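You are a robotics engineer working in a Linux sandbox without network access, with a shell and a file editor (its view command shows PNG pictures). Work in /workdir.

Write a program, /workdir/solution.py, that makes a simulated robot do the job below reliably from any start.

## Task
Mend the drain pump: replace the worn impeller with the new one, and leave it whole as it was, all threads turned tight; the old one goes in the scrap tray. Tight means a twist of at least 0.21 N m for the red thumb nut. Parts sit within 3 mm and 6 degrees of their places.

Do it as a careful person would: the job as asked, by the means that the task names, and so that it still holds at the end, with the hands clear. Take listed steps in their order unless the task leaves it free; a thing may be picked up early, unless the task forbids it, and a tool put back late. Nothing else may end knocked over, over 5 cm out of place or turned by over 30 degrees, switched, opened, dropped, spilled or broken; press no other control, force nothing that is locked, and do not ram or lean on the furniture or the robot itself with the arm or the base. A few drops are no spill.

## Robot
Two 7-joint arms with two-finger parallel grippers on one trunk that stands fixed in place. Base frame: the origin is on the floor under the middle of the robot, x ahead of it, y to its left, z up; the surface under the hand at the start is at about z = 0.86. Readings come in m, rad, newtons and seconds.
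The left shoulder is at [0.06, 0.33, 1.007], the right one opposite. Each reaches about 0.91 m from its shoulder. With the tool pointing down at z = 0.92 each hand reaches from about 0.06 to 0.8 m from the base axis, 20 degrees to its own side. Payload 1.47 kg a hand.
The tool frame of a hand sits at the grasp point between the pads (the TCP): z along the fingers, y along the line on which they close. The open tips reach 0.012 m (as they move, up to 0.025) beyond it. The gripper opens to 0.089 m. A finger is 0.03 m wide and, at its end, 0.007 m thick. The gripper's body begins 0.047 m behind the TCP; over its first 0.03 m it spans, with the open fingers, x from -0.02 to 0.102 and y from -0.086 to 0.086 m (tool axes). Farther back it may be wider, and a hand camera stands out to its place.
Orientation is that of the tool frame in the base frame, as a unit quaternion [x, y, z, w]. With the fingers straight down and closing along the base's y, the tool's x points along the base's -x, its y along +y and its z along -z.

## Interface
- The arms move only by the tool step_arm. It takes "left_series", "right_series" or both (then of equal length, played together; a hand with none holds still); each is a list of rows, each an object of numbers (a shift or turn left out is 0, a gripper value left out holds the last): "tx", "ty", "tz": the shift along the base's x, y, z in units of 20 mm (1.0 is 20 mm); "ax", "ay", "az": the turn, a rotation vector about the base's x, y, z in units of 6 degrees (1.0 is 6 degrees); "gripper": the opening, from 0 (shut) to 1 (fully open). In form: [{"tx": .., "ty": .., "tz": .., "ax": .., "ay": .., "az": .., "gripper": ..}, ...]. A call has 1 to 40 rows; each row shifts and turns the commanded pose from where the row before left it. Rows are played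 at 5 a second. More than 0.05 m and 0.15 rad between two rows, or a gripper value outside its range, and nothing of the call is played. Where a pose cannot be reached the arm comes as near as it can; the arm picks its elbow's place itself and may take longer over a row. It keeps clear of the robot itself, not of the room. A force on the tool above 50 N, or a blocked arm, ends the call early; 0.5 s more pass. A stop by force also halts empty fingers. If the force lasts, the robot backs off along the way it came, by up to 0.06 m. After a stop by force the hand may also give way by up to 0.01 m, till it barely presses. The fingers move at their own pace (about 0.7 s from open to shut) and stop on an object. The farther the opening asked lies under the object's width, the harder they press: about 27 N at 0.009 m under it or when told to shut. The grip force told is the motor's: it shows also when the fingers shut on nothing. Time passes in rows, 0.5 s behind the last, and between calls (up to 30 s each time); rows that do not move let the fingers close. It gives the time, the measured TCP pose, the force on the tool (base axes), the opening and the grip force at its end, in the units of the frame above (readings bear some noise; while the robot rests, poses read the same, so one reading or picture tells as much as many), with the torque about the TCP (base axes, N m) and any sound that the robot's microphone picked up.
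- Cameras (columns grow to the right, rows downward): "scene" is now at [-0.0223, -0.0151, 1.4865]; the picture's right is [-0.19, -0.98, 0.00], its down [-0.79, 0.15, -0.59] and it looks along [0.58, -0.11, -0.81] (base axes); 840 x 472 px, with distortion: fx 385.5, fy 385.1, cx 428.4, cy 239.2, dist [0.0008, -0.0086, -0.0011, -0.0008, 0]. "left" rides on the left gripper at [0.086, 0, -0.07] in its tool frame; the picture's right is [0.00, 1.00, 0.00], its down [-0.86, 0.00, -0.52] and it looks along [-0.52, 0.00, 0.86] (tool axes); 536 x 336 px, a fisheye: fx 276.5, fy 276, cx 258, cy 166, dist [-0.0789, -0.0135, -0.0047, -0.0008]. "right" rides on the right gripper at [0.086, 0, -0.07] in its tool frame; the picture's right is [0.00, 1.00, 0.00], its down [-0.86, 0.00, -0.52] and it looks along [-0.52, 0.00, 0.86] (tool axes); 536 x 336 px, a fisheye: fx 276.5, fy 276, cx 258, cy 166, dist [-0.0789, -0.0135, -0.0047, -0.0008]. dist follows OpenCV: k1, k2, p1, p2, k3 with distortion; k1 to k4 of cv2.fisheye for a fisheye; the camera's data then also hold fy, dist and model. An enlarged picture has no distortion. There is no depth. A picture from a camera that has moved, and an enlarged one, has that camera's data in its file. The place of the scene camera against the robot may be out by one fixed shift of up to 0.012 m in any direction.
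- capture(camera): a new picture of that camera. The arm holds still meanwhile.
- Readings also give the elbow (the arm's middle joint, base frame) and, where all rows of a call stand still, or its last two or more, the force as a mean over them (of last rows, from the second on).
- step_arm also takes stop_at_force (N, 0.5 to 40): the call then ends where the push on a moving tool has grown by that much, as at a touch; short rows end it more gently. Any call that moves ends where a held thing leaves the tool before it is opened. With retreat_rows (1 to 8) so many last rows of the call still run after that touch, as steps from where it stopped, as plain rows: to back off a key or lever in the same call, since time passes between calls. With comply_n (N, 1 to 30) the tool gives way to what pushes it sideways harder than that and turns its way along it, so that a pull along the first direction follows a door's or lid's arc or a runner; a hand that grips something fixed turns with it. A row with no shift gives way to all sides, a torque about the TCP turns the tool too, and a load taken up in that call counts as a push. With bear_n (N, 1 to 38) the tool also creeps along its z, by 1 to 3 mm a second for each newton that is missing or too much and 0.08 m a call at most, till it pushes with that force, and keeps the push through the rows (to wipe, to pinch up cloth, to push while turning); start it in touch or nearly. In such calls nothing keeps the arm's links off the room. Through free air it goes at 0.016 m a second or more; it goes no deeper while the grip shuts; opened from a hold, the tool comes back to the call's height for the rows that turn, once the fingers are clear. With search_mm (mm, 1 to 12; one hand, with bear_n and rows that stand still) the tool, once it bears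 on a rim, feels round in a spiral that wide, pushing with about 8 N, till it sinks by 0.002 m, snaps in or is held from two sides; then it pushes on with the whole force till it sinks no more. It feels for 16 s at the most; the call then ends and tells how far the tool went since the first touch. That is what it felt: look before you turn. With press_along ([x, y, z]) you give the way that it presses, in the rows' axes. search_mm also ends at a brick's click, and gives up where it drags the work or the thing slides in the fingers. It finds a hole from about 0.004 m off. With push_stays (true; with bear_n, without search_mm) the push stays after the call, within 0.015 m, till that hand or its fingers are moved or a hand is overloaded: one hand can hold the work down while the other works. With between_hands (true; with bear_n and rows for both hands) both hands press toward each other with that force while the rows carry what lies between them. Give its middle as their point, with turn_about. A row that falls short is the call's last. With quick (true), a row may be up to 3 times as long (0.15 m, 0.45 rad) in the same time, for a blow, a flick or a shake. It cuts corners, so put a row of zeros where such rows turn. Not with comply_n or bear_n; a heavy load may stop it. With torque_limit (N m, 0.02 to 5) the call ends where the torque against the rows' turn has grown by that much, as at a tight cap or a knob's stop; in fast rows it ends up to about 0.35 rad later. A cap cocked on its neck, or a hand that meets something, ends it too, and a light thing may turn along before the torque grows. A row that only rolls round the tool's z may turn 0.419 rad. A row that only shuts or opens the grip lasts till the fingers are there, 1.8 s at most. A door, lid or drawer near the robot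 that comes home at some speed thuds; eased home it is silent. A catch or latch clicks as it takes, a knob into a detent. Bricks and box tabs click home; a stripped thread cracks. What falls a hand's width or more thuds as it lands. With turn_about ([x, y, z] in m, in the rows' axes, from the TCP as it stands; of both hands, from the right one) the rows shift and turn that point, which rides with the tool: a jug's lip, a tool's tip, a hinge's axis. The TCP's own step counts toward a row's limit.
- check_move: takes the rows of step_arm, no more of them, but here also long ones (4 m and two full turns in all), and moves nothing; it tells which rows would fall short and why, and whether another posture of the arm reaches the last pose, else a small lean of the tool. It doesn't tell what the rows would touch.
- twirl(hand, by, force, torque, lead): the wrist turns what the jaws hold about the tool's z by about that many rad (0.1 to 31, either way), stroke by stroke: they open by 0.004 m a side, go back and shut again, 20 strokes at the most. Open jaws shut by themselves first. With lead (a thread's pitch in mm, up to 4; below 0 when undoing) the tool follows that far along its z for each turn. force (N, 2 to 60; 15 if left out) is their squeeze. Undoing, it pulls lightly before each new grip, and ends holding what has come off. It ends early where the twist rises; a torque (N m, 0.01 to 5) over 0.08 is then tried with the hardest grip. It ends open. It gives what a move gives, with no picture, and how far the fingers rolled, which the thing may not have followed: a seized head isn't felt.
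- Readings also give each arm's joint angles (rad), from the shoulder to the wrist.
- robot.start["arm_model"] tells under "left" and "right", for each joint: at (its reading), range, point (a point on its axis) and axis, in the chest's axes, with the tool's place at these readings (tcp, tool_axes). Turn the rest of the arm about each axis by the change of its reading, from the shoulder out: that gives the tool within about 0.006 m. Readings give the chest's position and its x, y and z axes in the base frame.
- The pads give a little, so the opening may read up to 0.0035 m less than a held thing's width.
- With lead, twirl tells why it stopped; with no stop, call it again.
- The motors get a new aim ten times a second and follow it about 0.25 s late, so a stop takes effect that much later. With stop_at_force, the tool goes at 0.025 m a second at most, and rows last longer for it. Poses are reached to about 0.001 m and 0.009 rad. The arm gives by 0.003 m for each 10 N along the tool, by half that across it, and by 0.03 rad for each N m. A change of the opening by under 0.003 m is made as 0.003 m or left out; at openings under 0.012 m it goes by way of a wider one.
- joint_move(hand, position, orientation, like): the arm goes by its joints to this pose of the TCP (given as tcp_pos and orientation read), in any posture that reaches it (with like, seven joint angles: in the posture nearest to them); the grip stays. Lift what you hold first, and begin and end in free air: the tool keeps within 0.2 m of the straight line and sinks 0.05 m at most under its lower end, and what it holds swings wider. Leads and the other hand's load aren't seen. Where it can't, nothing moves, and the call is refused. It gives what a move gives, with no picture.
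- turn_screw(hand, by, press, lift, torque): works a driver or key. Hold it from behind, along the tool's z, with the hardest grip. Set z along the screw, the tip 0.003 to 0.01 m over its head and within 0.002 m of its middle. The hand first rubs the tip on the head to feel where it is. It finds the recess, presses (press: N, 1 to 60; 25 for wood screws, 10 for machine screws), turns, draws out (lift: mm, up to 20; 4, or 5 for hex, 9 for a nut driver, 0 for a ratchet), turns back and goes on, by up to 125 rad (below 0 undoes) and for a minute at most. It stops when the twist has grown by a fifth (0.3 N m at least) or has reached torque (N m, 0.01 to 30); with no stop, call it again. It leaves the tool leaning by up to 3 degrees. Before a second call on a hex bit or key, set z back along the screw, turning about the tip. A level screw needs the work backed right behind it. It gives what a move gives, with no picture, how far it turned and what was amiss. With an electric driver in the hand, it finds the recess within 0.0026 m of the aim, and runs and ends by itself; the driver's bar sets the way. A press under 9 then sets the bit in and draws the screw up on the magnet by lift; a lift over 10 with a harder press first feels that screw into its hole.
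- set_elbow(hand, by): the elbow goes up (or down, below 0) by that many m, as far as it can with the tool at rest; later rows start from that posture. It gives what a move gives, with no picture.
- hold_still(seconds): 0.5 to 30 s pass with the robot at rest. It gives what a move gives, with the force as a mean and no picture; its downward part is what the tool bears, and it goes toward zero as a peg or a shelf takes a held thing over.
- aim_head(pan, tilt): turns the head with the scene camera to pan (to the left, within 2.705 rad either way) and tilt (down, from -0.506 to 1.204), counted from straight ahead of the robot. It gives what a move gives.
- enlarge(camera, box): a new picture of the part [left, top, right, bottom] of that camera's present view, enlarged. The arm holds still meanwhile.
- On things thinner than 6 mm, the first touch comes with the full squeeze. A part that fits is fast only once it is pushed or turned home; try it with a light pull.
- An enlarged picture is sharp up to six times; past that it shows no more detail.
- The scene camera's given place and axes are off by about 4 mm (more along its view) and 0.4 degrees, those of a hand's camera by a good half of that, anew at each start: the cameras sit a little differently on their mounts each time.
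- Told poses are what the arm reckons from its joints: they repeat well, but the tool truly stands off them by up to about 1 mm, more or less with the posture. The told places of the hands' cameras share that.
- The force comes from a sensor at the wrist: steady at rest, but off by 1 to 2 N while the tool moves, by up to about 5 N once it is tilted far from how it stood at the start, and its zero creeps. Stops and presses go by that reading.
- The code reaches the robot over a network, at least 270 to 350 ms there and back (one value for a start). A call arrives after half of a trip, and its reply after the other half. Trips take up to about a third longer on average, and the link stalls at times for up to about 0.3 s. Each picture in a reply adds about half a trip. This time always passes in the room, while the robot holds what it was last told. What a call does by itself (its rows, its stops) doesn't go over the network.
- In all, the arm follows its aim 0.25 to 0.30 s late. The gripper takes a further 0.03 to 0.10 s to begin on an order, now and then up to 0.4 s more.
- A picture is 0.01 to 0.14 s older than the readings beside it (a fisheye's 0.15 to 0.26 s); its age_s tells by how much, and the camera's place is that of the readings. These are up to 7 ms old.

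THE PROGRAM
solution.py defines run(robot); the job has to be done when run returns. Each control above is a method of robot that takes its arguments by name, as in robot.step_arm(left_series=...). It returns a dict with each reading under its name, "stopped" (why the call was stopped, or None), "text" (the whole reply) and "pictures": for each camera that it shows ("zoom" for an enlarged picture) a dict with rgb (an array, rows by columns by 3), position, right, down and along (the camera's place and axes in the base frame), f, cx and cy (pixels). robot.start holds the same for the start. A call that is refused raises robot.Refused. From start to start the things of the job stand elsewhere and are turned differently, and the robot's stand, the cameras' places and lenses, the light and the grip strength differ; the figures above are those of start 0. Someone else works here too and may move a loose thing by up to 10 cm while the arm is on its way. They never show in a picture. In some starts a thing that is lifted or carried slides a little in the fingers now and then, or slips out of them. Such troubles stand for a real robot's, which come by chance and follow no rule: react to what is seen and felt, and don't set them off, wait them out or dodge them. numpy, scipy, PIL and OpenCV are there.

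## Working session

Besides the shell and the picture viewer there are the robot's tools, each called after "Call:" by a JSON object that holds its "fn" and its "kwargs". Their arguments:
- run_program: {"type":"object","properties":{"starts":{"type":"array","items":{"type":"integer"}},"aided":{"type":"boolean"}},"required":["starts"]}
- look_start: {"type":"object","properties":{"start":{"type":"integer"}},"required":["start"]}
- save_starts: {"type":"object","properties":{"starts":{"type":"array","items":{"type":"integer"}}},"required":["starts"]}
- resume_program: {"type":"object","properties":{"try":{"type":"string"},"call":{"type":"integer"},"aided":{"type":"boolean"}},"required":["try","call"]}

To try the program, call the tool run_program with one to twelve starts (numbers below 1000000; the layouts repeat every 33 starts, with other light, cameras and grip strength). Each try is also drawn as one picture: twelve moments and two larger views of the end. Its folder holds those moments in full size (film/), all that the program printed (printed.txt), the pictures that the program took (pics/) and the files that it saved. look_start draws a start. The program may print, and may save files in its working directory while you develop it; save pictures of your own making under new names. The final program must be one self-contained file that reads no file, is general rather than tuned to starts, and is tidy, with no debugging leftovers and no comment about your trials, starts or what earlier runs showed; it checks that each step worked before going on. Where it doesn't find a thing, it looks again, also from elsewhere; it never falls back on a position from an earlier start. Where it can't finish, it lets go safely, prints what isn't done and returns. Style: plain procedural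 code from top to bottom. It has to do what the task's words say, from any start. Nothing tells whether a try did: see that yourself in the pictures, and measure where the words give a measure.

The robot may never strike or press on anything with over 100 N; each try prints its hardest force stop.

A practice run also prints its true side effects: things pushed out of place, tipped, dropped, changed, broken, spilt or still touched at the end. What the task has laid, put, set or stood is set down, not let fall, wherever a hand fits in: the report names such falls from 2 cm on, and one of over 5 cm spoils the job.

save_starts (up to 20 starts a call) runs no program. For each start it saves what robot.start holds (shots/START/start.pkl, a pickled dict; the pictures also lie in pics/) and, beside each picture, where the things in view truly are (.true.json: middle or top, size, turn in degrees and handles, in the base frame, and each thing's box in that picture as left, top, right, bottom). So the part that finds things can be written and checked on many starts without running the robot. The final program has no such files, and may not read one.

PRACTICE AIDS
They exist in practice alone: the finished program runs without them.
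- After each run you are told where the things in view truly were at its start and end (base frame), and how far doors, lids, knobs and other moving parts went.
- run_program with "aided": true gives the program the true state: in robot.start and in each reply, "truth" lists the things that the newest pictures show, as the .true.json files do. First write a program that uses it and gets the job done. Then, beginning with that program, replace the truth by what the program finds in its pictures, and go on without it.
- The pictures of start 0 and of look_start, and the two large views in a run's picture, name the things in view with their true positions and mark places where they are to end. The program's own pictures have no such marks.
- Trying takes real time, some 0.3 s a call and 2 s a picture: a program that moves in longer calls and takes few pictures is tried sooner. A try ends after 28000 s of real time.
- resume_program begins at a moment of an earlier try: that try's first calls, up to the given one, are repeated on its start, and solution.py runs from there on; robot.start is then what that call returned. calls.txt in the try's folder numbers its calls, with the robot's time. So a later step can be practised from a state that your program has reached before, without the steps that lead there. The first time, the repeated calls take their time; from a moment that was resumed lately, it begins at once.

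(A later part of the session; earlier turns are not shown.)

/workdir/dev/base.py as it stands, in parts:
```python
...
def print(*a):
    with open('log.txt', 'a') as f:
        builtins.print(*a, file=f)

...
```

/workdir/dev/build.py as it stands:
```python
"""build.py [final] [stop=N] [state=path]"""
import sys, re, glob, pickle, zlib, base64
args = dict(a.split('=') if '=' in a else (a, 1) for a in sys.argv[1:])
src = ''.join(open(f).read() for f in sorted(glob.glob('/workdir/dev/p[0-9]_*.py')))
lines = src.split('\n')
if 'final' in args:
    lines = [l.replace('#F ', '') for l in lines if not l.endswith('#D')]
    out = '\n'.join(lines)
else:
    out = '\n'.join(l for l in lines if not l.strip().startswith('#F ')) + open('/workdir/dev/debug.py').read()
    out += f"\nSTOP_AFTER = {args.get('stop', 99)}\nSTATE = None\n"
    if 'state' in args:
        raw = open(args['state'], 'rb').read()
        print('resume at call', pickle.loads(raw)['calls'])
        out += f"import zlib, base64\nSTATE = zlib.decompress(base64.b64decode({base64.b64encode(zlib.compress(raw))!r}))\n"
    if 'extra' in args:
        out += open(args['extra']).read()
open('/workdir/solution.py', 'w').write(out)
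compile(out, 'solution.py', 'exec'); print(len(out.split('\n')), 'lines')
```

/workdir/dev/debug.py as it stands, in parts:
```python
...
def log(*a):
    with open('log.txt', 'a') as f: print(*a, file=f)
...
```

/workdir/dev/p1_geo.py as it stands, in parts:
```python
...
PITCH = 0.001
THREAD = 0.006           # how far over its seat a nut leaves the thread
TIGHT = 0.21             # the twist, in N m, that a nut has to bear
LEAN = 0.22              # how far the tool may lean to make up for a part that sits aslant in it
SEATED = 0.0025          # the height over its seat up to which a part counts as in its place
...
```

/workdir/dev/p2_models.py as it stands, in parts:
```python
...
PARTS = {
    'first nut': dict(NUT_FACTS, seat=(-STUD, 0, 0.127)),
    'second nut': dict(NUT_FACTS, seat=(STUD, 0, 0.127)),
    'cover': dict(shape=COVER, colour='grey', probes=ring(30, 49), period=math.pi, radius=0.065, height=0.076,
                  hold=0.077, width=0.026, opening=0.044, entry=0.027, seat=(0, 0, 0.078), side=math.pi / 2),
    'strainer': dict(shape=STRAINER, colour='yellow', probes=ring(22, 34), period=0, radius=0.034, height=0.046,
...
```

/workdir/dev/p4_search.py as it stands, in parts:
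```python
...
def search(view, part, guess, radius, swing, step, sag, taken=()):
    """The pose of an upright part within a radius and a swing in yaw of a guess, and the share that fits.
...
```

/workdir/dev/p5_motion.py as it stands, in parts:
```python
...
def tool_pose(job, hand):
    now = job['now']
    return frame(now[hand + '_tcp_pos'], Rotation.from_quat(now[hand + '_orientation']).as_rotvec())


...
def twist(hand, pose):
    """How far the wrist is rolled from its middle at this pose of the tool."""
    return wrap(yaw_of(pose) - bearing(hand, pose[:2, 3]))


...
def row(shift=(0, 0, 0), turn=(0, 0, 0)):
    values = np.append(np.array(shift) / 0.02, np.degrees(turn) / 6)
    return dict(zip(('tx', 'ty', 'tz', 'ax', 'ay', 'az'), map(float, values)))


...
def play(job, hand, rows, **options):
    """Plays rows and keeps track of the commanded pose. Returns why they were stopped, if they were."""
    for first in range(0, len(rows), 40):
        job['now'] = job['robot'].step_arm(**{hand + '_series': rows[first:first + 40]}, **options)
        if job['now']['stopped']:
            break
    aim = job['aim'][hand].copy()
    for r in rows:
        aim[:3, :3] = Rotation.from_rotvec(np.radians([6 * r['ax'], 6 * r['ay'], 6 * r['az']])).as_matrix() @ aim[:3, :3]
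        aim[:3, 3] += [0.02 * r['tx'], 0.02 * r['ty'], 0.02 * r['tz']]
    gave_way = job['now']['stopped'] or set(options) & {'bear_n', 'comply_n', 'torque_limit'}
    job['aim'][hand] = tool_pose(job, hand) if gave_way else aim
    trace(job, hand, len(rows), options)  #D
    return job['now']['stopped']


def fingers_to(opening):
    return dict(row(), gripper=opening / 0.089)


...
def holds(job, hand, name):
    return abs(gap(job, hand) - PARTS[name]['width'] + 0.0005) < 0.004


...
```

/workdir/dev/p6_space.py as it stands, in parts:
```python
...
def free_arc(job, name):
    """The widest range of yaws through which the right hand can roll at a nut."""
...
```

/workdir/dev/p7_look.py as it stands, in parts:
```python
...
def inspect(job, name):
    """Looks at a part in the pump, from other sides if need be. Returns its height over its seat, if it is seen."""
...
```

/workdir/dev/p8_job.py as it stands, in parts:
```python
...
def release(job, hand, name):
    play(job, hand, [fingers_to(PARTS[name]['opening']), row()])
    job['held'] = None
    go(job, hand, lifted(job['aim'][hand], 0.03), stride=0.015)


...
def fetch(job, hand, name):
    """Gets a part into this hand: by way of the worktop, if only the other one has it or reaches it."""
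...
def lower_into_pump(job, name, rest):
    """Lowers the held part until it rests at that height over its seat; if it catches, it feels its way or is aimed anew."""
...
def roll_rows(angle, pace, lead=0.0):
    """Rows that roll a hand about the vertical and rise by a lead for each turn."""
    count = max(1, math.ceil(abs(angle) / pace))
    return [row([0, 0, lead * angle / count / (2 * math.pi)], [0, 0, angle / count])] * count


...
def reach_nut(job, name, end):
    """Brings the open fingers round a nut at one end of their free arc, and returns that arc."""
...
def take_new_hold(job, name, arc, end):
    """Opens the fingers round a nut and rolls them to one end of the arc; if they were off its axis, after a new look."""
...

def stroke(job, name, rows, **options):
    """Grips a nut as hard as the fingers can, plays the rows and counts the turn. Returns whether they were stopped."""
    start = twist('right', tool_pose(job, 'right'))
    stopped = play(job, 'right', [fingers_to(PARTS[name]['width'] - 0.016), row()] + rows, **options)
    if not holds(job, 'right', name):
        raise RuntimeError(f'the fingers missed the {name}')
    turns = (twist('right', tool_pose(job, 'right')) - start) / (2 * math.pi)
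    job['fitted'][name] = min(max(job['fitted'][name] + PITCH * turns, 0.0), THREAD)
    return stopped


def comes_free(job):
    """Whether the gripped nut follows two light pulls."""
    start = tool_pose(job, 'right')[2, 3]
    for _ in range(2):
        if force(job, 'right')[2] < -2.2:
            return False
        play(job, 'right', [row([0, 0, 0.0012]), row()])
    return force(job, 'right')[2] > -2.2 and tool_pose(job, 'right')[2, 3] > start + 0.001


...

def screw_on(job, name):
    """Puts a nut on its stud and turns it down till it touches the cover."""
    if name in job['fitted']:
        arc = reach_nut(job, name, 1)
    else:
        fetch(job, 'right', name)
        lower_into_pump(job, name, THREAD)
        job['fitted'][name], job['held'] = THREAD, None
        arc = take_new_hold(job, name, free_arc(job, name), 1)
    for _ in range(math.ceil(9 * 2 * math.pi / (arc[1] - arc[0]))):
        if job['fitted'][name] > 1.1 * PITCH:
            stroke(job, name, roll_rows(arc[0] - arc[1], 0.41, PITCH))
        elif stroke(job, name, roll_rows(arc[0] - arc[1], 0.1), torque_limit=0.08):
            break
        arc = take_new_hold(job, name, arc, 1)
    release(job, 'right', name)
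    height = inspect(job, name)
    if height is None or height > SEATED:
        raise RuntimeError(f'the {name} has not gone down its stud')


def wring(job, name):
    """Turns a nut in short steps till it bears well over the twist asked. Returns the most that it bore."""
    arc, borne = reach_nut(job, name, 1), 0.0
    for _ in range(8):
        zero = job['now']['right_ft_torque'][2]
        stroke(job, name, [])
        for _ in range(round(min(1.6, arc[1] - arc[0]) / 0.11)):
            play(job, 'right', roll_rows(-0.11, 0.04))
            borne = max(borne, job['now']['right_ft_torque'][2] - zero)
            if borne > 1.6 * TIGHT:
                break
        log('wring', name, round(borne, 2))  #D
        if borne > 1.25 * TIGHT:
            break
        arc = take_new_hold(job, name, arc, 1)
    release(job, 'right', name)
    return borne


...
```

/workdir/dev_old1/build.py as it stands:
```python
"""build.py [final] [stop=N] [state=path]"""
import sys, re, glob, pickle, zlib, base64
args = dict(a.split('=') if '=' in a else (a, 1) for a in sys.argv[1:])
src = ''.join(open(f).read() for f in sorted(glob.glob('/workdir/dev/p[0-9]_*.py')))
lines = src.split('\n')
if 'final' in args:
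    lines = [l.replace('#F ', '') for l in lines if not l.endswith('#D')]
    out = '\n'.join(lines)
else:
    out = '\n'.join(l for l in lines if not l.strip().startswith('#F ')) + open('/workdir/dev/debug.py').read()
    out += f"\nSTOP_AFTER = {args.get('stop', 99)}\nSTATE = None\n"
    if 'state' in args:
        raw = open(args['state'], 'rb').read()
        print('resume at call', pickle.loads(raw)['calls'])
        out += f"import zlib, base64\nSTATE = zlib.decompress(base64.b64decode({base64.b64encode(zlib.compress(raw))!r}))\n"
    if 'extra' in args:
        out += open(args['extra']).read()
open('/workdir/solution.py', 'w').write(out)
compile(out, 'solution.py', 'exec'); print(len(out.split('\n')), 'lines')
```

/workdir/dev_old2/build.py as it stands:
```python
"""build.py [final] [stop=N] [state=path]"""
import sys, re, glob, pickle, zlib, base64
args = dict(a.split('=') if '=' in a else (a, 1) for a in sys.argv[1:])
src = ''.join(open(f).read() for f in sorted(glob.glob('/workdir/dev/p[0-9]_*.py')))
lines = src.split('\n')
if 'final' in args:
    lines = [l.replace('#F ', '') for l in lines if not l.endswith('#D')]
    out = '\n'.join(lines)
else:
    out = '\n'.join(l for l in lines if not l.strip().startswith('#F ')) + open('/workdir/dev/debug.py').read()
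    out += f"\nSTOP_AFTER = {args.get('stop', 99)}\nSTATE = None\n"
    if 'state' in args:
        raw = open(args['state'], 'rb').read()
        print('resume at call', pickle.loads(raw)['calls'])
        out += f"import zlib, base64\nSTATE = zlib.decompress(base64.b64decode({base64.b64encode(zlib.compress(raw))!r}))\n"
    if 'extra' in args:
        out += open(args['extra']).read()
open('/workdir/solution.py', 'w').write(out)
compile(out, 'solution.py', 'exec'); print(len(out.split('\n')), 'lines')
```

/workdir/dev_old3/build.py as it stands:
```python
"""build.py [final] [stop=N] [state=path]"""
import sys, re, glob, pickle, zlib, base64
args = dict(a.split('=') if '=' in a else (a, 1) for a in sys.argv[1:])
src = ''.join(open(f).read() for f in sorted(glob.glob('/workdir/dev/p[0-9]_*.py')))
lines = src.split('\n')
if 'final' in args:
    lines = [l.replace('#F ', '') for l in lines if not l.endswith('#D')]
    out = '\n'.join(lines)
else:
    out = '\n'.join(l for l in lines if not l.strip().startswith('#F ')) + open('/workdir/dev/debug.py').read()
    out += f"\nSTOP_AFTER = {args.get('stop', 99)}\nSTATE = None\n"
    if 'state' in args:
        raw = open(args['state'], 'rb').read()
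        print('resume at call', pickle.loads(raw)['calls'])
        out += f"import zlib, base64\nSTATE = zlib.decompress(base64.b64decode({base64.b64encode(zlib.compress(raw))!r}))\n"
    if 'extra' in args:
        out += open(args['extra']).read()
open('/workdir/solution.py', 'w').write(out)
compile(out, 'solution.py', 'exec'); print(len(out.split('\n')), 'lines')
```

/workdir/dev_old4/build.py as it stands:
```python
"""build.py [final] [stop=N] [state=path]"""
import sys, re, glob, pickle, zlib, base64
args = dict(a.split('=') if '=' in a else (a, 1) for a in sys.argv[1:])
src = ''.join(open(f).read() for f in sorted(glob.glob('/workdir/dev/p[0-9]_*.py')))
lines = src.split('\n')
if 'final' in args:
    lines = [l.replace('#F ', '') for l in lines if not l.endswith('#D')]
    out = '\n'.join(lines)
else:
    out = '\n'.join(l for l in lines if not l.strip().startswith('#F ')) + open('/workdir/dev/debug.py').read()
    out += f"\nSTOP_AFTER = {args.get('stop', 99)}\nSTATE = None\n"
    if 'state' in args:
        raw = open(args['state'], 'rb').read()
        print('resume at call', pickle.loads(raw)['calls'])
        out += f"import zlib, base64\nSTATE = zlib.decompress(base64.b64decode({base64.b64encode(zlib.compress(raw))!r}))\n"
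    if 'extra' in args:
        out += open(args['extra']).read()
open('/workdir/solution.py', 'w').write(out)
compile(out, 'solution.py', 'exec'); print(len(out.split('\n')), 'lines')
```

```bash
cd /workdir; ls runs/031_start221; sed -n '/step 9/,$p' runs/031_start221/log.txt | cut -c1-190 | awk 'NR<=150' | grep -v 'n=1 ' | cut -c1-175 | head -90
```

```text
calls.txt
film
film.png
log.txt
pics
printed.txt
rec.pkl
solution.py
state0.pkl
state1.pkl
state10.pkl
state11.pkl
state2.pkl
state3.pkl
state4.pkl
state5.pkl
state6.pkl
state7.pkl
state8.pkl
state9.pkl
===== step 9 screw on the first nut calls=303 t=672.9 wall=917
  [304] t=676 r n=6 p=[531.9, -171.6, 1089.8] yaw=18.9 e=[0.0, -0.3, -0.2] F=[-0.1, -0.1, -0.1] T=[0.02, -0.02, 0.01] g=38.4  
  <48> glance first nut share=0.97 at=[532.3, -171.8, 860.1] yaw=-110.2 tilt=0.0 err=[0.3, -0.8, 0.1] dyaw=84.8 truetilt=0
  [307] t=684 r n=24 p=[531.9, -171.7, 931.9] yaw=18.4 e=[-0.4, 0.1, -0.1] F=[-0.4, 0.3, -0.1] T=[-0.03, -0.06, 0.01] g=38.4 {'stop_at_force': 8} 
  <49> glance first nut share=0.99 at=[531.9, -171.6, 860.2] yaw=-110.2 tilt=0.0 err=[-0.1, -0.6, 0.2] dyaw=84.8 truetilt=0
  [310] t=688 r n=5 p=[531.8, -171.3, 886.8] yaw=18.9 e=[-0.1, 0.3, -0.2] F=[-0.3, 0.1, 0.0] T=[-0.01, -0.05, 0.01] g=38.4 {'stop_at_force': 6} 
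  [311] t=689 r n=2 p=[531.8, -171.3, 887.1] yaw=18.9 e=[-0.1, 0.1, 0.2] F=[-0.4, 0.3, 0.3] T=[-0.01, -0.06, 0.01] g=28.0  
  [312] t=690 r n=3 p=[531.3, -171.4, 907.4] yaw=18.9 e=[-0.6, 0.0, 0.5] F=[0.0, 0.4, -0.2] T=[-0.06, 0.0, 0.0] g=28.0  
  [313] t=695 r n=16 p=[345.5, -143.2, 1089.5] yaw=91.9 e=[0.1, 0.1, -0.5] F=[0.1, 0.1, 0.0] T=[-0.01, 0.0, 0.01] g=28.0  
  <50> glance pump share=0.77 at=[346.5, -166.6, 859.3] yaw=-87.6 tilt=0.2 err=[-0.3, -0.6, -0.7] dyaw=0.4 truetilt=0
  <51> hold first nut share=1.00 at=[345.5, -143.1, 1062.5] yaw=-37.2 tilt=0.2 err=[-0.5, -0.1, 0.5] dyaw=84.8 truetilt=0
  [316] t=700 r n=17 p=[344.8, -113.7, 1040.0] yaw=91.8 e=[-0.2, 0.2, 0.9] F=[-0.1, 0.3, 0.1] T=[-0.05, -0.02, 0.01] g=28.0 {'stop_at_force': 5} 
  [318] t=705 r n=13 p=[344.8, -113.9, 1020.4] yaw=91.3 e=[0.0, 0.0, 0.0] F=[0.3, 0.3, 0.1] T=[-0.04, 0.0, 0.01] g=28.0 {'stop_at_force': 4} stopped in row 12 (right hand): th
lowered first nut 0 6.3
  [319] t=707 r n=4 p=[344.4, -113.9, 1020.3] yaw=129.4 e=[-0.2, -0.3, 0.2] F=[-0.1, 0.2, -0.1] T=[-0.02, -0.02, 0.01] g=37.9  
  [320] t=709 r n=6 p=[344.7, -113.7, 1019.9] yaw=54.4 e=[0.2, 0.1, -0.1] F=[0.3, 0.0, 0.1] T=[-0.02, 0.01, 0.04] g=27.2  
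  [321] t=712 r n=6 p=[344.9, -113.4, 1019.1] yaw=129.2 e=[0.3, 0.2, -0.8] F=[0.0, 0.3, 0.0] T=[-0.04, 0.0, 0.0] g=38.4  
  [322] t=714 r n=6 p=[344.7, -113.4, 1018.9] yaw=54.3 e=[-0.1, 0.1, -0.3] F=[0.2, -0.4, 0.1] T=[0.03, 0.03, 0.02] g=28.0  
  [323] t=716 r n=6 p=[344.5, -113.4, 1020.1] yaw=128.9 e=[-0.1, 0.2, 0.4] F=[-0.2, -0.1, 0.0] T=[0.03, -0.04, 0.02] g=37.7  
  [324] t=718 r n=6 p=[344.8, -113.3, 1019.4] yaw=54.5 e=[0.2, 0.2, -0.3] F=[0.3, -0.2, 0.0] T=[-0.01, -0.03, -0.01] g=27.2  
  [325] t=721 r n=6 p=[344.7, -113.5, 1018.9] yaw=129.0 e=[0.1, 0.1, -0.6] F=[0.4, 0.3, -0.2] T=[-0.03, 0.06, 0.01] g=38.4  
  [326] t=723 r n=6 p=[344.7, -113.6, 1019.0] yaw=54.3 e=[0.0, -0.1, 0.1] F=[0.0, -0.2, 0.0] T=[-0.01, -0.04, 0.0] g=28.0  
  [327] t=725 r n=6 p=[344.8, -114.2, 1019.2] yaw=129.2 e=[0.2, -0.6, -0.1] F=[0.0, 0.0, 0.0] T=[0.0, 0.01, 0.01] g=37.7  
  [328] t=728 r n=6 p=[344.1, -114.1, 1018.9] yaw=54.1 e=[-0.6, -0.1, -0.1] F=[-0.6, -0.1, 2.4] T=[-0.08, 0.05, 0.03] g=27.2  
  [329] t=730 r n=6 p=[344.5, -113.6, 1018.6] yaw=128.7 e=[-0.1, 0.0, -0.5] F=[0.1, 0.3, -0.3] T=[-0.04, 0.03, 0.0] g=38.4  
  [330] t=732 r n=6 p=[344.5, -113.7, 1018.4] yaw=54.1 e=[-0.1, -0.1, -0.2] F=[-0.2, -0.3, 0.4] T=[-0.03, -0.01, 0.01] g=28.0  
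  [331] t=735 r n=6 p=[344.5, -113.7, 1018.0] yaw=128.7 e=[-0.1, -0.1, -0.9] F=[0.3, 0.2, 0.1] T=[-0.03, 0.06, 0.0] g=37.7  
  [332] t=737 r n=6 p=[344.4, -113.8, 1017.8] yaw=54.0 e=[-0.2, -0.1, -0.3] F=[-0.4, 0.0, 0.1] T=[-0.02, 0.01, 0.03] g=27.2  
  [333] t=739 r n=6 p=[344.1, -113.6, 1018.9] yaw=129.1 e=[-0.5, 0.0, 0.3] F=[0.2, 0.2, 0.2] T=[-0.03, 0.04, 0.01] g=38.4  
  [334] t=742 r n=6 p=[344.2, -113.6, 1018.6] yaw=54.4 e=[-0.1, 0.0, 0.0] F=[-0.4, 0.3, 1.2] T=[0.0, 0.01, 0.01] g=28.0  
  [335] t=744 r n=6 p=[345.4, -113.9, 1017.9] yaw=128.8 e=[0.8, -0.3, -0.5] F=[0.0, 0.1, 0.2] T=[-0.03, 0.01, 0.01] g=37.9  
  [337] t=747 r n=6 p=[344.8, -113.2, 1017.6] yaw=54.3 e=[0.4, 0.1, -0.2] F=[0.4, 0.1, 0.0] T=[-0.05, 0.0, 0.03] g=27.6  
  [338] t=749 r n=6 p=[344.9, -114.0, 1017.8] yaw=129.1 e=[0.3, -0.4, -0.4] F=[0.1, 0.0, -0.3] T=[0.0, 0.03, 0.01] g=38.4  
  [339] t=752 r n=6 p=[344.5, -113.9, 1017.6] yaw=54.3 e=[-0.3, -0.1, -0.2] F=[-0.5, 0.3, 0.0] T=[-0.08, -0.04, 0.0] g=27.6  
  [340] t=754 r n=6 p=[345.1, -113.9, 1017.7] yaw=129.1 e=[0.5, -0.3, -0.3] F=[0.0, 0.1, 0.2] T=[-0.01, 0.01, 0.01] g=37.7  
  [341] t=756 r n=6 p=[344.6, -113.8, 1017.7] yaw=53.9 e=[-0.3, -0.0, 0.1] F=[-1.1, -3.2, 0.5] T=[-0.06, 0.02, 0.03] g=27.6  
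  [342] t=759 r n=6 p=[344.0, -113.5, 1017.9] yaw=128.7 e=[-0.6, 0.1, 0.1] F=[-0.1, -0.1, 0.2] T=[0.03, 0.0, 0.01] g=37.7  
  [343] t=761 r n=6 p=[345.0, -112.9, 1017.6] yaw=54.1 e=[0.7, 0.6, -0.1] F=[0.7, -0.5, 0.0] T=[-0.03, 0.02, 0.02] g=27.6  
  [344] t=764 r n=6 p=[344.6, -113.1, 1017.3] yaw=129.1 e=[-0.0, 0.5, -0.3] F=[0.0, 0.3, 0.1] T=[-0.05, 0.01, 0.0] g=37.7  
  [345] t=766 r n=6 p=[344.7, -113.4, 1017.2] yaw=54.3 e=[0.1, -0.1, -0.0] F=[-0.3, -0.3, 0.3] T=[0.01, 0.0, 0.03] g=27.6  
  [346] t=768 r n=6 p=[344.5, -113.1, 1017.5] yaw=128.8 e=[-0.1, 0.5, 0.1] F=[0.0, 0.1, -0.3] T=[-0.02, 0.0, 0.01] g=37.7  
  [347] t=771 r n=6 p=[344.8, -113.2, 1017.4] yaw=54.3 e=[0.2, 0.1, 0.1] F=[-0.7, -0.4, 2.7] T=[-0.07, 0.01, 0.04] g=27.6  
  [348] t=773 r n=6 p=[344.9, -114.2, 1016.7] yaw=128.8 e=[0.3, -0.6, -0.5] F=[0.2, -0.1, -0.1] T=[0.01, 0.04, 0.02] g=37.7  
  [349] t=775 r n=6 p=[344.1, -114.3, 1016.9] yaw=54.0 e=[-0.7, -0.3, 0.2] F=[-4.5, -2.3, 3.8] T=[-0.06, 0.04, 0.04] g=27.6  
  [350] t=778 r n=6 p=[344.5, -113.9, 1017.3] yaw=129.1 e=[-0.1, -0.3, 0.3] F=[0.4, 0.4, 0.1] T=[-0.05, 0.07, 0.01] g=37.7  
  [351] t=780 r n=6 p=[344.5, -113.5, 1016.8] yaw=54.3 e=[-0.1, 0.3, -0.2] F=[-0.9, -0.3, 2.8] T=[-0.06, -0.05, 0.04] g=27.6  
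  [352] t=782 r n=6 p=[344.6, -113.4, 1016.1] yaw=129.0 e=[-0.0, 0.2, -0.7] F=[-0.3, 0.2, 0.0] T=[-0.03, -0.04, 0.01] g=37.7  
  [353] t=785 r n=6 p=[344.4, -113.6, 1015.6] yaw=54.3 e=[-0.2, -0.1, -0.6] F=[-0.9, -3.1, 0.5] T=[-0.03, -0.01, 0.04] g=27.6  
  [354] t=787 r n=6 p=[344.4, -113.4, 1015.7] yaw=128.7 e=[-0.2, 0.2, -0.9] F=[0.0, 0.2, 0.1] T=[-0.04, 0.01, 0.01] g=37.7  
  [355] t=790 r n=6 p=[344.3, -113.7, 1015.6] yaw=54.3 e=[-0.2, -0.2, -0.2] F=[-1.4, -2.1, 0.8] T=[-0.09, -0.07, 0.04] g=27.6  
  [356] t=792 r n=6 p=[344.9, -113.6, 1016.2] yaw=129.2 e=[0.3, 0.0, -0.2] F=[-0.2, 0.1, 0.4] T=[-0.01, -0.02, 0.02] g=38.4  
  [357] t=794 r n=6 p=[344.2, -113.8, 1016.3] yaw=54.5 e=[-0.6, -0.2, 0.2] F=[-2.3, -2.8, 2.5] T=[-0.08, -0.04, 0.04] g=27.6  
  [358] t=797 r n=6 p=[344.5, -112.9, 1015.8] yaw=128.7 e=[-0.1, 0.7, -0.4] F=[0.2, 0.3, 0.1] T=[-0.05, 0.02, 0.01] g=37.7  
  [359] t=799 r n=6 p=[344.9, -113.1, 1015.4] yaw=54.3 e=[0.4, 0.1, -0.3] F=[-0.3, 0.5, 0.3] T=[-0.06, 0.0, 0.03] g=27.6  
  [360] t=802 r n=6 p=[344.5, -114.1, 1015.8] yaw=128.9 e=[-0.1, -0.5, -0.1] F=[0.0, 0.5, -0.1] T=[-0.08, 0.01, 0.01] g=38.4  
  [361] t=804 r n=6 p=[344.1, -113.9, 1015.6] yaw=54.3 e=[-0.4, 0.0, -0.1] F=[-3.0, -0.5, 0.6] T=[0.08, 0.02, 0.03] g=27.6  
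  [362] t=806 r n=6 p=[344.8, -113.7, 1015.9] yaw=129.0 e=[0.2, -0.1, 0.2] F=[0.3, 0.5, 0.0] T=[-0.09, 0.06, 0.01] g=37.7  
  [363] t=808 r n=6 p=[344.3, -113.9, 1015.6] yaw=54.2 e=[-0.4, -0.2, -0.0] F=[-4.2, -3.1, 3.7] T=[-0.07, 0.06, 0.04] g=27.6  
  [364] t=811 r n=6 p=[344.5, -113.6, 1014.6] yaw=129.1 e=[-0.1, 0.0, -1.0] F=[0.0, 0.3, -0.2] T=[-0.05, 0.0, 0.01] g=37.7  
  [365] t=814 r n=6 p=[344.5, -113.8, 1014.4] yaw=54.1 e=[-0.0, -0.2, -0.4] F=[-0.2, -0.2, 0.2] T=[0.01, 0.01, 0.04] g=27.6  
  [366] t=816 r n=6 p=[344.9, -113.4, 1015.3] yaw=128.8 e=[0.3, 0.2, -0.3] F=[-0.1, 0.0, -0.4] T=[0.0, -0.02, 0.01] g=37.7  
  [367] t=818 r n=6 p=[344.2, -113.6, 1015.0] yaw=54.3 e=[-0.6, -0.1, -0.2] F=[-2.7, -0.9, 0.2] T=[0.04, 0.03, 0.01] g=27.2  
  [368] t=821 r n=6 p=[344.5, -113.6, 1015.1] yaw=128.7 e=[-0.1, 0.0, -0.5] F=[0.2, 0.4, -0.2] T=[-0.06, 0.03, 0.02] g=38.4  
  [369] t=825 r n=15 p=[344.4, -113.4, 1015.0] yaw=54.3 e=[0.0, 0.0, 0.0] F=[-0.1, 0.3, -0.2] T=[-0.05, -0.02, 0.02] g=28.0 {'torque_limit': 0.08} 
  [370] t=828 r n=6 p=[344.9, -113.5, 1016.1] yaw=129.1 e=[0.3, 0.1, 0.5] F=[0.2, 0.5, 0.1] T=[-0.08, 0.04, 0.01] g=37.9  
  [371] t=833 r n=15 p=[344.0, -113.9, 1016.0] yaw=54.4 e=[0.0, 0.0, 0.0] F=[-2.8, -0.3, 0.4] T=[-0.04, -0.04, 0.04] g=27.2 {'torque_limit': 0.08} 
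  [372] t=835 r n=6 p=[345.5, -113.3, 1015.5] yaw=129.1 e=[0.9, 0.3, -0.1] F=[0.0, 0.1, 0.1] T=[-0.01, 0.01, 0.02] g=38.4  
  [375] t=842 r n=15 p=[344.0, -113.9, 1015.5] yaw=54.4 e=[0.0, 0.0, 0.0] F=[0.0, 0.2, 0.2] T=[-0.04, 0.03, 0.04] g=28.0 {'torque_limit': 0.08} 
  [376] t=845 r n=6 p=[344.6, -113.7, 1016.0] yaw=129.2 e=[-0.0, -0.1, 0.4] F=[-0.2, 0.0, 0.1] T=[-0.01, -0.02, 0.02] g=37.9  
  [377] t=850 r n=15 p=[344.3, -113.8, 1015.4] yaw=54.3 e=[0.0, 0.0, 0.0] F=[-3.2, 0.0, 0.4] T=[-0.07, -0.01, 0.04] g=27.2 {'torque_limit': 0.08} 
  [378] t=853 r n=6 p=[345.5, -113.4, 1015.8] yaw=129.2 e=[0.9, 0.2, 0.2] F=[0.2, 0.0, 0.3] T=[0.0, 0.03, 0.01] g=38.4  
  [380] t=858 r n=15 p=[344.4, -113.6, 1015.7] yaw=54.4 e=[0.0, 0.0, 0.0] F=[0.2, 0.2, -0.2] T=[-0.03, 0.02, 0.02] g=28.0 {'torque_limit': 0.08} 
  [381] t=860 r n=6 p=[345.1, -113.0, 1015.7] yaw=129.2 e=[0.5, 0.6, 0.1] F=[0.3, -0.1, 0.1] T=[0.02, 0.04, 0.01] g=37.9  
  [382] t=865 r n=15 p=[344.1, -113.7, 1015.6] yaw=66.1 e=[0.0, 0.0, 0.0] F=[-0.9, 0.2, 0.0] T=[-0.01, -0.01, -0.02] g=27.2 {'torque_limit': 0.08} stopped in row 14 (right han
  [383] t=867 r n=2 p=[344.1, -113.7, 1015.6] yaw=66.1 e=[0.0, 0.0, 0.0] F=[0.1, 0.2, -0.3] T=[-0.03, 0.02, 0.01] g=38.4  
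  [384] t=868 r n=3 p=[344.2, -113.7, 1045.4] yaw=66.1 e=[0.1, 0.0, -0.2] F=[0.1, 0.2, 0.1] T=[-0.04, 0.01, 0.01] g=38.4  
  [385] t=871 r n=11 p=[334.8, -113.6, 1075.0] yaw=2.5 e=[0.2, 0.4, -0.0] F=[0.1, 0.2, 0.2] T=[-0.03, 0.01, 0.02] g=38.4  
  <52> glance pump share=0.62 at=[346.3, -166.5, 860.3] yaw=-87.5 tilt=0.1 err=[0.5, -0.5, 0.3] dyaw=0.5 truetilt=0
  <53> inspect first nut share=0.87 at=[344.2, -113.4, 987.0] yaw=-87.5 tilt=0.2 err=[0.2, -0.4, -0.0] dyaw=102.5 truetilt=0
height first nut -0.1
===== step 10 screw on the second nut calls=386 t=871.4 wall=1240
  [387] t=875 r n=8 p=[587.7, -204.1, 1089.7] yaw=13.2 e=[-0.0, 0.2, -0.3] F=[-0.4, -0.1, -0.2] T=[0.0, -0.06, 0.01] g=38.4  
  <54> glance second nut share=1.00 at=[587.1, -204.4, 860.6] yaw=-116.5 tilt=0.0 err=[0.1, -0.4, 0.6] dyaw=86.5 truetilt=0
  [390] t=884 r n=24 p=[587.5, -203.9, 930.4] yaw=13.2 e=[0.4, 0.5, -1.6] F=[0.0, 0.1, 0.0] T=[-0.01, -0.01, 0.01] g=38.4 {'stop_at_force': 8} 
  <55> glance second nut share=1.00 at=[587.3, -204.6, 859.8] yaw=-116.5 tilt=0.0 err=[0.3, -0.6, -0.2] dyaw=86.5 truetilt=0
  [393] t=888 r n=5 p=[586.9, -204.9, 886.1] yaw=13.2 e=[-0.4, -0.3, -0.9] F=[0.0, 0.1, 0.0] T=[-0.01, 0.01, 0.01] g=38.4 {'stop_at_force': 6} 
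  [394] t=889 r n=2 p=[587.2, -204.7, 886.7] yaw=13.2 e=[0.1, 0.1, 0.2] F=[0.2, 0.2, 0.4] T=[-0.02, 0.02, 0.01] g=27.6  
  [395] t=891 r n=3 p=[587.4, -204.9, 906.7] yaw=13.2 e=[0.3, -0.1, 0.2] F=[0.3, -0.1, -0.3] T=[0.0, 0.05, 0.0] g=27.6  
  [396] t=895 r n=17 p=[350.5, -249.7, 1089.8] yaw=92.7 e=[0.1, -0.1, -0.2] F=[0.0, 0.3, -0.1] T=[-0.04, 0.01, 0.01] g=27.6  
  <56> glance pump share=0.65 at=[345.9, -166.1, 861.0] yaw=-87.7 tilt=0.2 err=[0.1, -0.1, 1.0] dyaw=0.3 truetilt=0
```

```bash
cd /workdir; cat > tmp/t8.py <<'E'
import sys,re,glob
for d in sorted(sum([glob.glob(f'/workdir/runs/{a}*') for a in sys.argv[1:]],[])):
    try: L=open(d+'/log.txt').read().split('\n')
    except: continue
    step=None; out={}; prev=None
    for l in L:
        m=re.match(r'===== step (\d+)',l)
        if m: step=int(m.group(1)); prev=None
        if step not in (9,10): continue
        o=out.setdefault(step,dict(fast=0,slow=0,low=None,h=None,tq=0))
        if l.startswith('lowered') or l.startswith('searched'): o.update(low=float(l.split()[-1]),fast=0,slow=0)
        if l.startswith('height'): o['h']=float(l.split()[-1])
        m=re.search(r'yaw=([-\d.]+) e=.*T=\[.*, ([-\d.]+)\] g=([\d.]+)',l)
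        if m and l.startswith('  ['):
            y,t,g=map(float,m.groups())
            if prev and prev[1]>35 and g<30 and o['low'] is not None:
                dy=(prev[0]-y)%360
                if dy<300:
                    o['slow' if 'torque_limit' in l else 'fast']+=dy/360
                    if 'torque_limit' not in l: o['tq']=max(o['tq'],t)
            prev=(y,g)
    print(d.split('/')[-1],' | '.join(f"low={o['low']} fast={o['fast']:.2f} all={o['fast']+o['slow']:.2f} h={o['h']} tq={o['tq']}" for o in out.values()))
E
python tmp/t8.py 031 029 028
```

```text
028_start100 
028_start102 low=6.4 fast=4.98 all=6.19 h=0.3 tq=0.02 | low=5.8 fast=5.11 all=5.11 h=0.8 tq=0.06
028_start104 low=6.0 fast=4.91 all=6.02 h=-0.4 tq=0.03 | low=6.3 fast=4.91 all=5.93 h=-0.3 tq=0.02
028_start105 low=6.0 fast=4.98 all=6.04 h=-0.4 tq=0.03 | low=5.2 fast=4.98 all=5.95 h=-0.3 tq=0.03
028_start107 low=6.3 fast=4.91 all=6.01 h=-0.2 tq=0.04 | low=17.1 fast=0.00 all=0.00 h=None tq=0
028_start108 low=6.6 fast=4.91 all=6.06 h=0.1 tq=0.05 | low=6.2 fast=4.91 all=5.86 h=0.6 tq=0.03
028_start109 low=6.2 fast=4.93 all=5.99 h=-0.5 tq=0.03 | low=5.9 fast=4.92 all=5.96 h=0.0 tq=0.03
028_start110 low=6.5 fast=4.92 all=6.08 h=-0.6 tq=0.04 | low=5.7 fast=4.98 all=5.70 h=0.2 tq=0.04
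028_start112 low=6.0 fast=4.98 all=6.09 h=-0.6 tq=0.03 | low=6.2 fast=5.04 all=5.78 h=-0.2 tq=0.03
028_start115 
028_start118 low=6.1 fast=4.98 all=6.02 h=0.9 tq=0.05 | low=6.3 fast=5.42 all=5.92 h=-0.2 tq=0.05
028_start123 low=6.7 fast=4.92 all=5.98 h=-0.6 tq=0.03 | low=6.1 fast=5.11 all=5.97 h=-0.5 tq=0.03
029_start125 
029_start129 low=6.0 fast=4.99 all=6.10 h=-0.3 tq=0.06 | low=4.9 fast=5.04 all=5.72 h=-5.0 tq=0.05
029_start132 low=6.2 fast=4.92 all=6.01 h=-0.8 tq=0.04 | low=None fast=0.00 all=0.00 h=None tq=0
029_start133 
029_start134 
029_start139 low=6.3 fast=4.99 all=6.07 h=0.1 tq=0.07 | low=6.1 fast=4.98 all=5.81 h=-0.0 tq=0.06
029_start146 
029_start148 
029_start149 
029_start153 
029_start157 
029_start163 low=6.6 fast=4.98 all=6.10 h=0.1 tq=0.04 | low=6.5 fast=4.98 all=5.63 h=0.9 tq=0.05
031_start198 low=6.3 fast=4.91 all=6.08 h=-0.4 tq=0.04 | low=6.4 fast=5.04 all=5.78 h=0.1 tq=0.03
031_start200 low=6.3 fast=4.98 all=6.07 h=0.2 tq=0.01 | low=6.5 fast=4.91 all=5.86 h=-0.2 tq=0.01
031_start202 low=6.0 fast=4.98 all=6.05 h=0.5 tq=0.05 | low=6.8 fast=4.91 all=5.83 h=-0.1 tq=0.03
031_start206 low=6.3 fast=4.92 all=5.98 h=-0.0 tq=0.01 | low=5.3 fast=4.91 all=5.97 h=0.2 tq=0.01
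031_start210 low=6.1 fast=4.99 all=6.07 h=-0.1 tq=0.04 | low=5.8 fast=4.98 all=5.80 h=0.2 tq=0.04
031_start212 low=6.6 fast=4.98 all=6.18 h=-0.3 tq=0.25 | low=6.3 fast=4.92 all=5.75 h=-0.0 tq=0.04
031_start216 low=6.8 fast=4.98 all=6.27 h=-0.1 tq=0.05 | low=5.7 fast=4.98 all=4.98 h=1.7 tq=0.42
031_start218 low=5.9 fast=4.92 all=6.01 h=-0.2 tq=0.03 | low=6.0 fast=4.93 all=5.95 h=0.6 tq=0.04
031_start221 low=6.3 fast=4.98 all=6.19 h=-0.1 tq=0.04 | low=6.4 fast=4.98 all=4.98 h=2.1 tq=0.4
031_start223 low=6.1 fast=4.98 all=6.07 h=-0.1 tq=0.02 | low=6.2 fast=4.98 all=5.77 h=0.1 tq=0
031_start225 low=6.4 fast=4.98 all=6.01 h=-0.8 tq=0.03 | low=5.4 fast=4.98 all=5.96 h=-0.5 tq=0.04
```

```bash
cd /workdir; cp -r dev dev_old5; python - <<'E'
p='dev/p8_job.py'; s=open(p).read()
old=s[s.index('def screw_on'):s.index('def wring')]
new='''def screw_on(job, name):
    """Puts a nut on its stud and turns it nearly home: were it to bear on its own, it would tip the cover."""
    if name in job['fitted']:
        arc = reach_nut(job, name, 1)
    else:
        fetch(job, 'right', name)
        lower_into_pump(job, name, THREAD)
        job['fitted'][name], job['held'] = THREAD, None
        arc = take_new_hold(job, name, free_arc(job, name), 1)
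    for _ in range(math.ceil(9 * 2 * math.pi / (arc[1] - arc[0]))):
        to_go = 2 * math.pi * max(0.0, job['fitted'][name] - SLACK) / PITCH
        stroke(job, name, roll_rows(-min(to_go, arc[1] - arc[0]), 0.41, PITCH))
        if to_go < arc[1] - arc[0] + 0.2:
            break
        arc = take_new_hold(job, name, arc, 1)
    release(job, 'right', name)
    height = inspect(job, name)
    if height is None or height > SEATED:
        raise RuntimeError(f'the {name} has not gone down its stud')


'''
s=s.replace(old,new)
old=s[s.index('def stroke'):s.index('def comes_free')]
new='''def stroke(job, name, rows):
    """Grips a nut as hard as the fingers can, plays the rows and counts the turn."""
    start = twist('right', tool_pose(job, 'right'))
    play(job, 'right', [fingers_to(PARTS[name]['width'] - 0.016), row()] + rows)
    if not holds(job, 'right', name):
        raise RuntimeError(f'the fingers missed the {name}')
    turns = (twist('right', tool_pose(job, 'right')) - start) / (2 * math.pi)
    job['fitted'][name] = min(max(job['fitted'][name] + PITCH * turns, 0.0), THREAD)


'''
s=s.replace(old,new)
open(p,'w').write(s)
p='dev/p1_geo.py'; s=open(p).read()
s=s.replace("TIGHT = 0.21 ","SLACK = 0.0002           # how far over its seat a nut is left until both are on\nTIGHT = 0.21 ")
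open(p,'w').write(s)
p='dev/p5_motion.py'; s=open(p).read()
s=s.replace("""job['now']['stopped'] or set(options) & {'bear_n', 'comply_n', 'torque_limit'}""","""job['now']['stopped'] or 'bear_n' in options""")
open(p,'w').write(s)
E
grep -n "comply_n\|torque_limit" dev/p*.py; python dev/build.py state=runs/031_start221/state9.pkl
```

```text
resume at call 303
1649 lines
```

```bash
cd /workdir; python dev/build.py
```

```text
1647 lines
```

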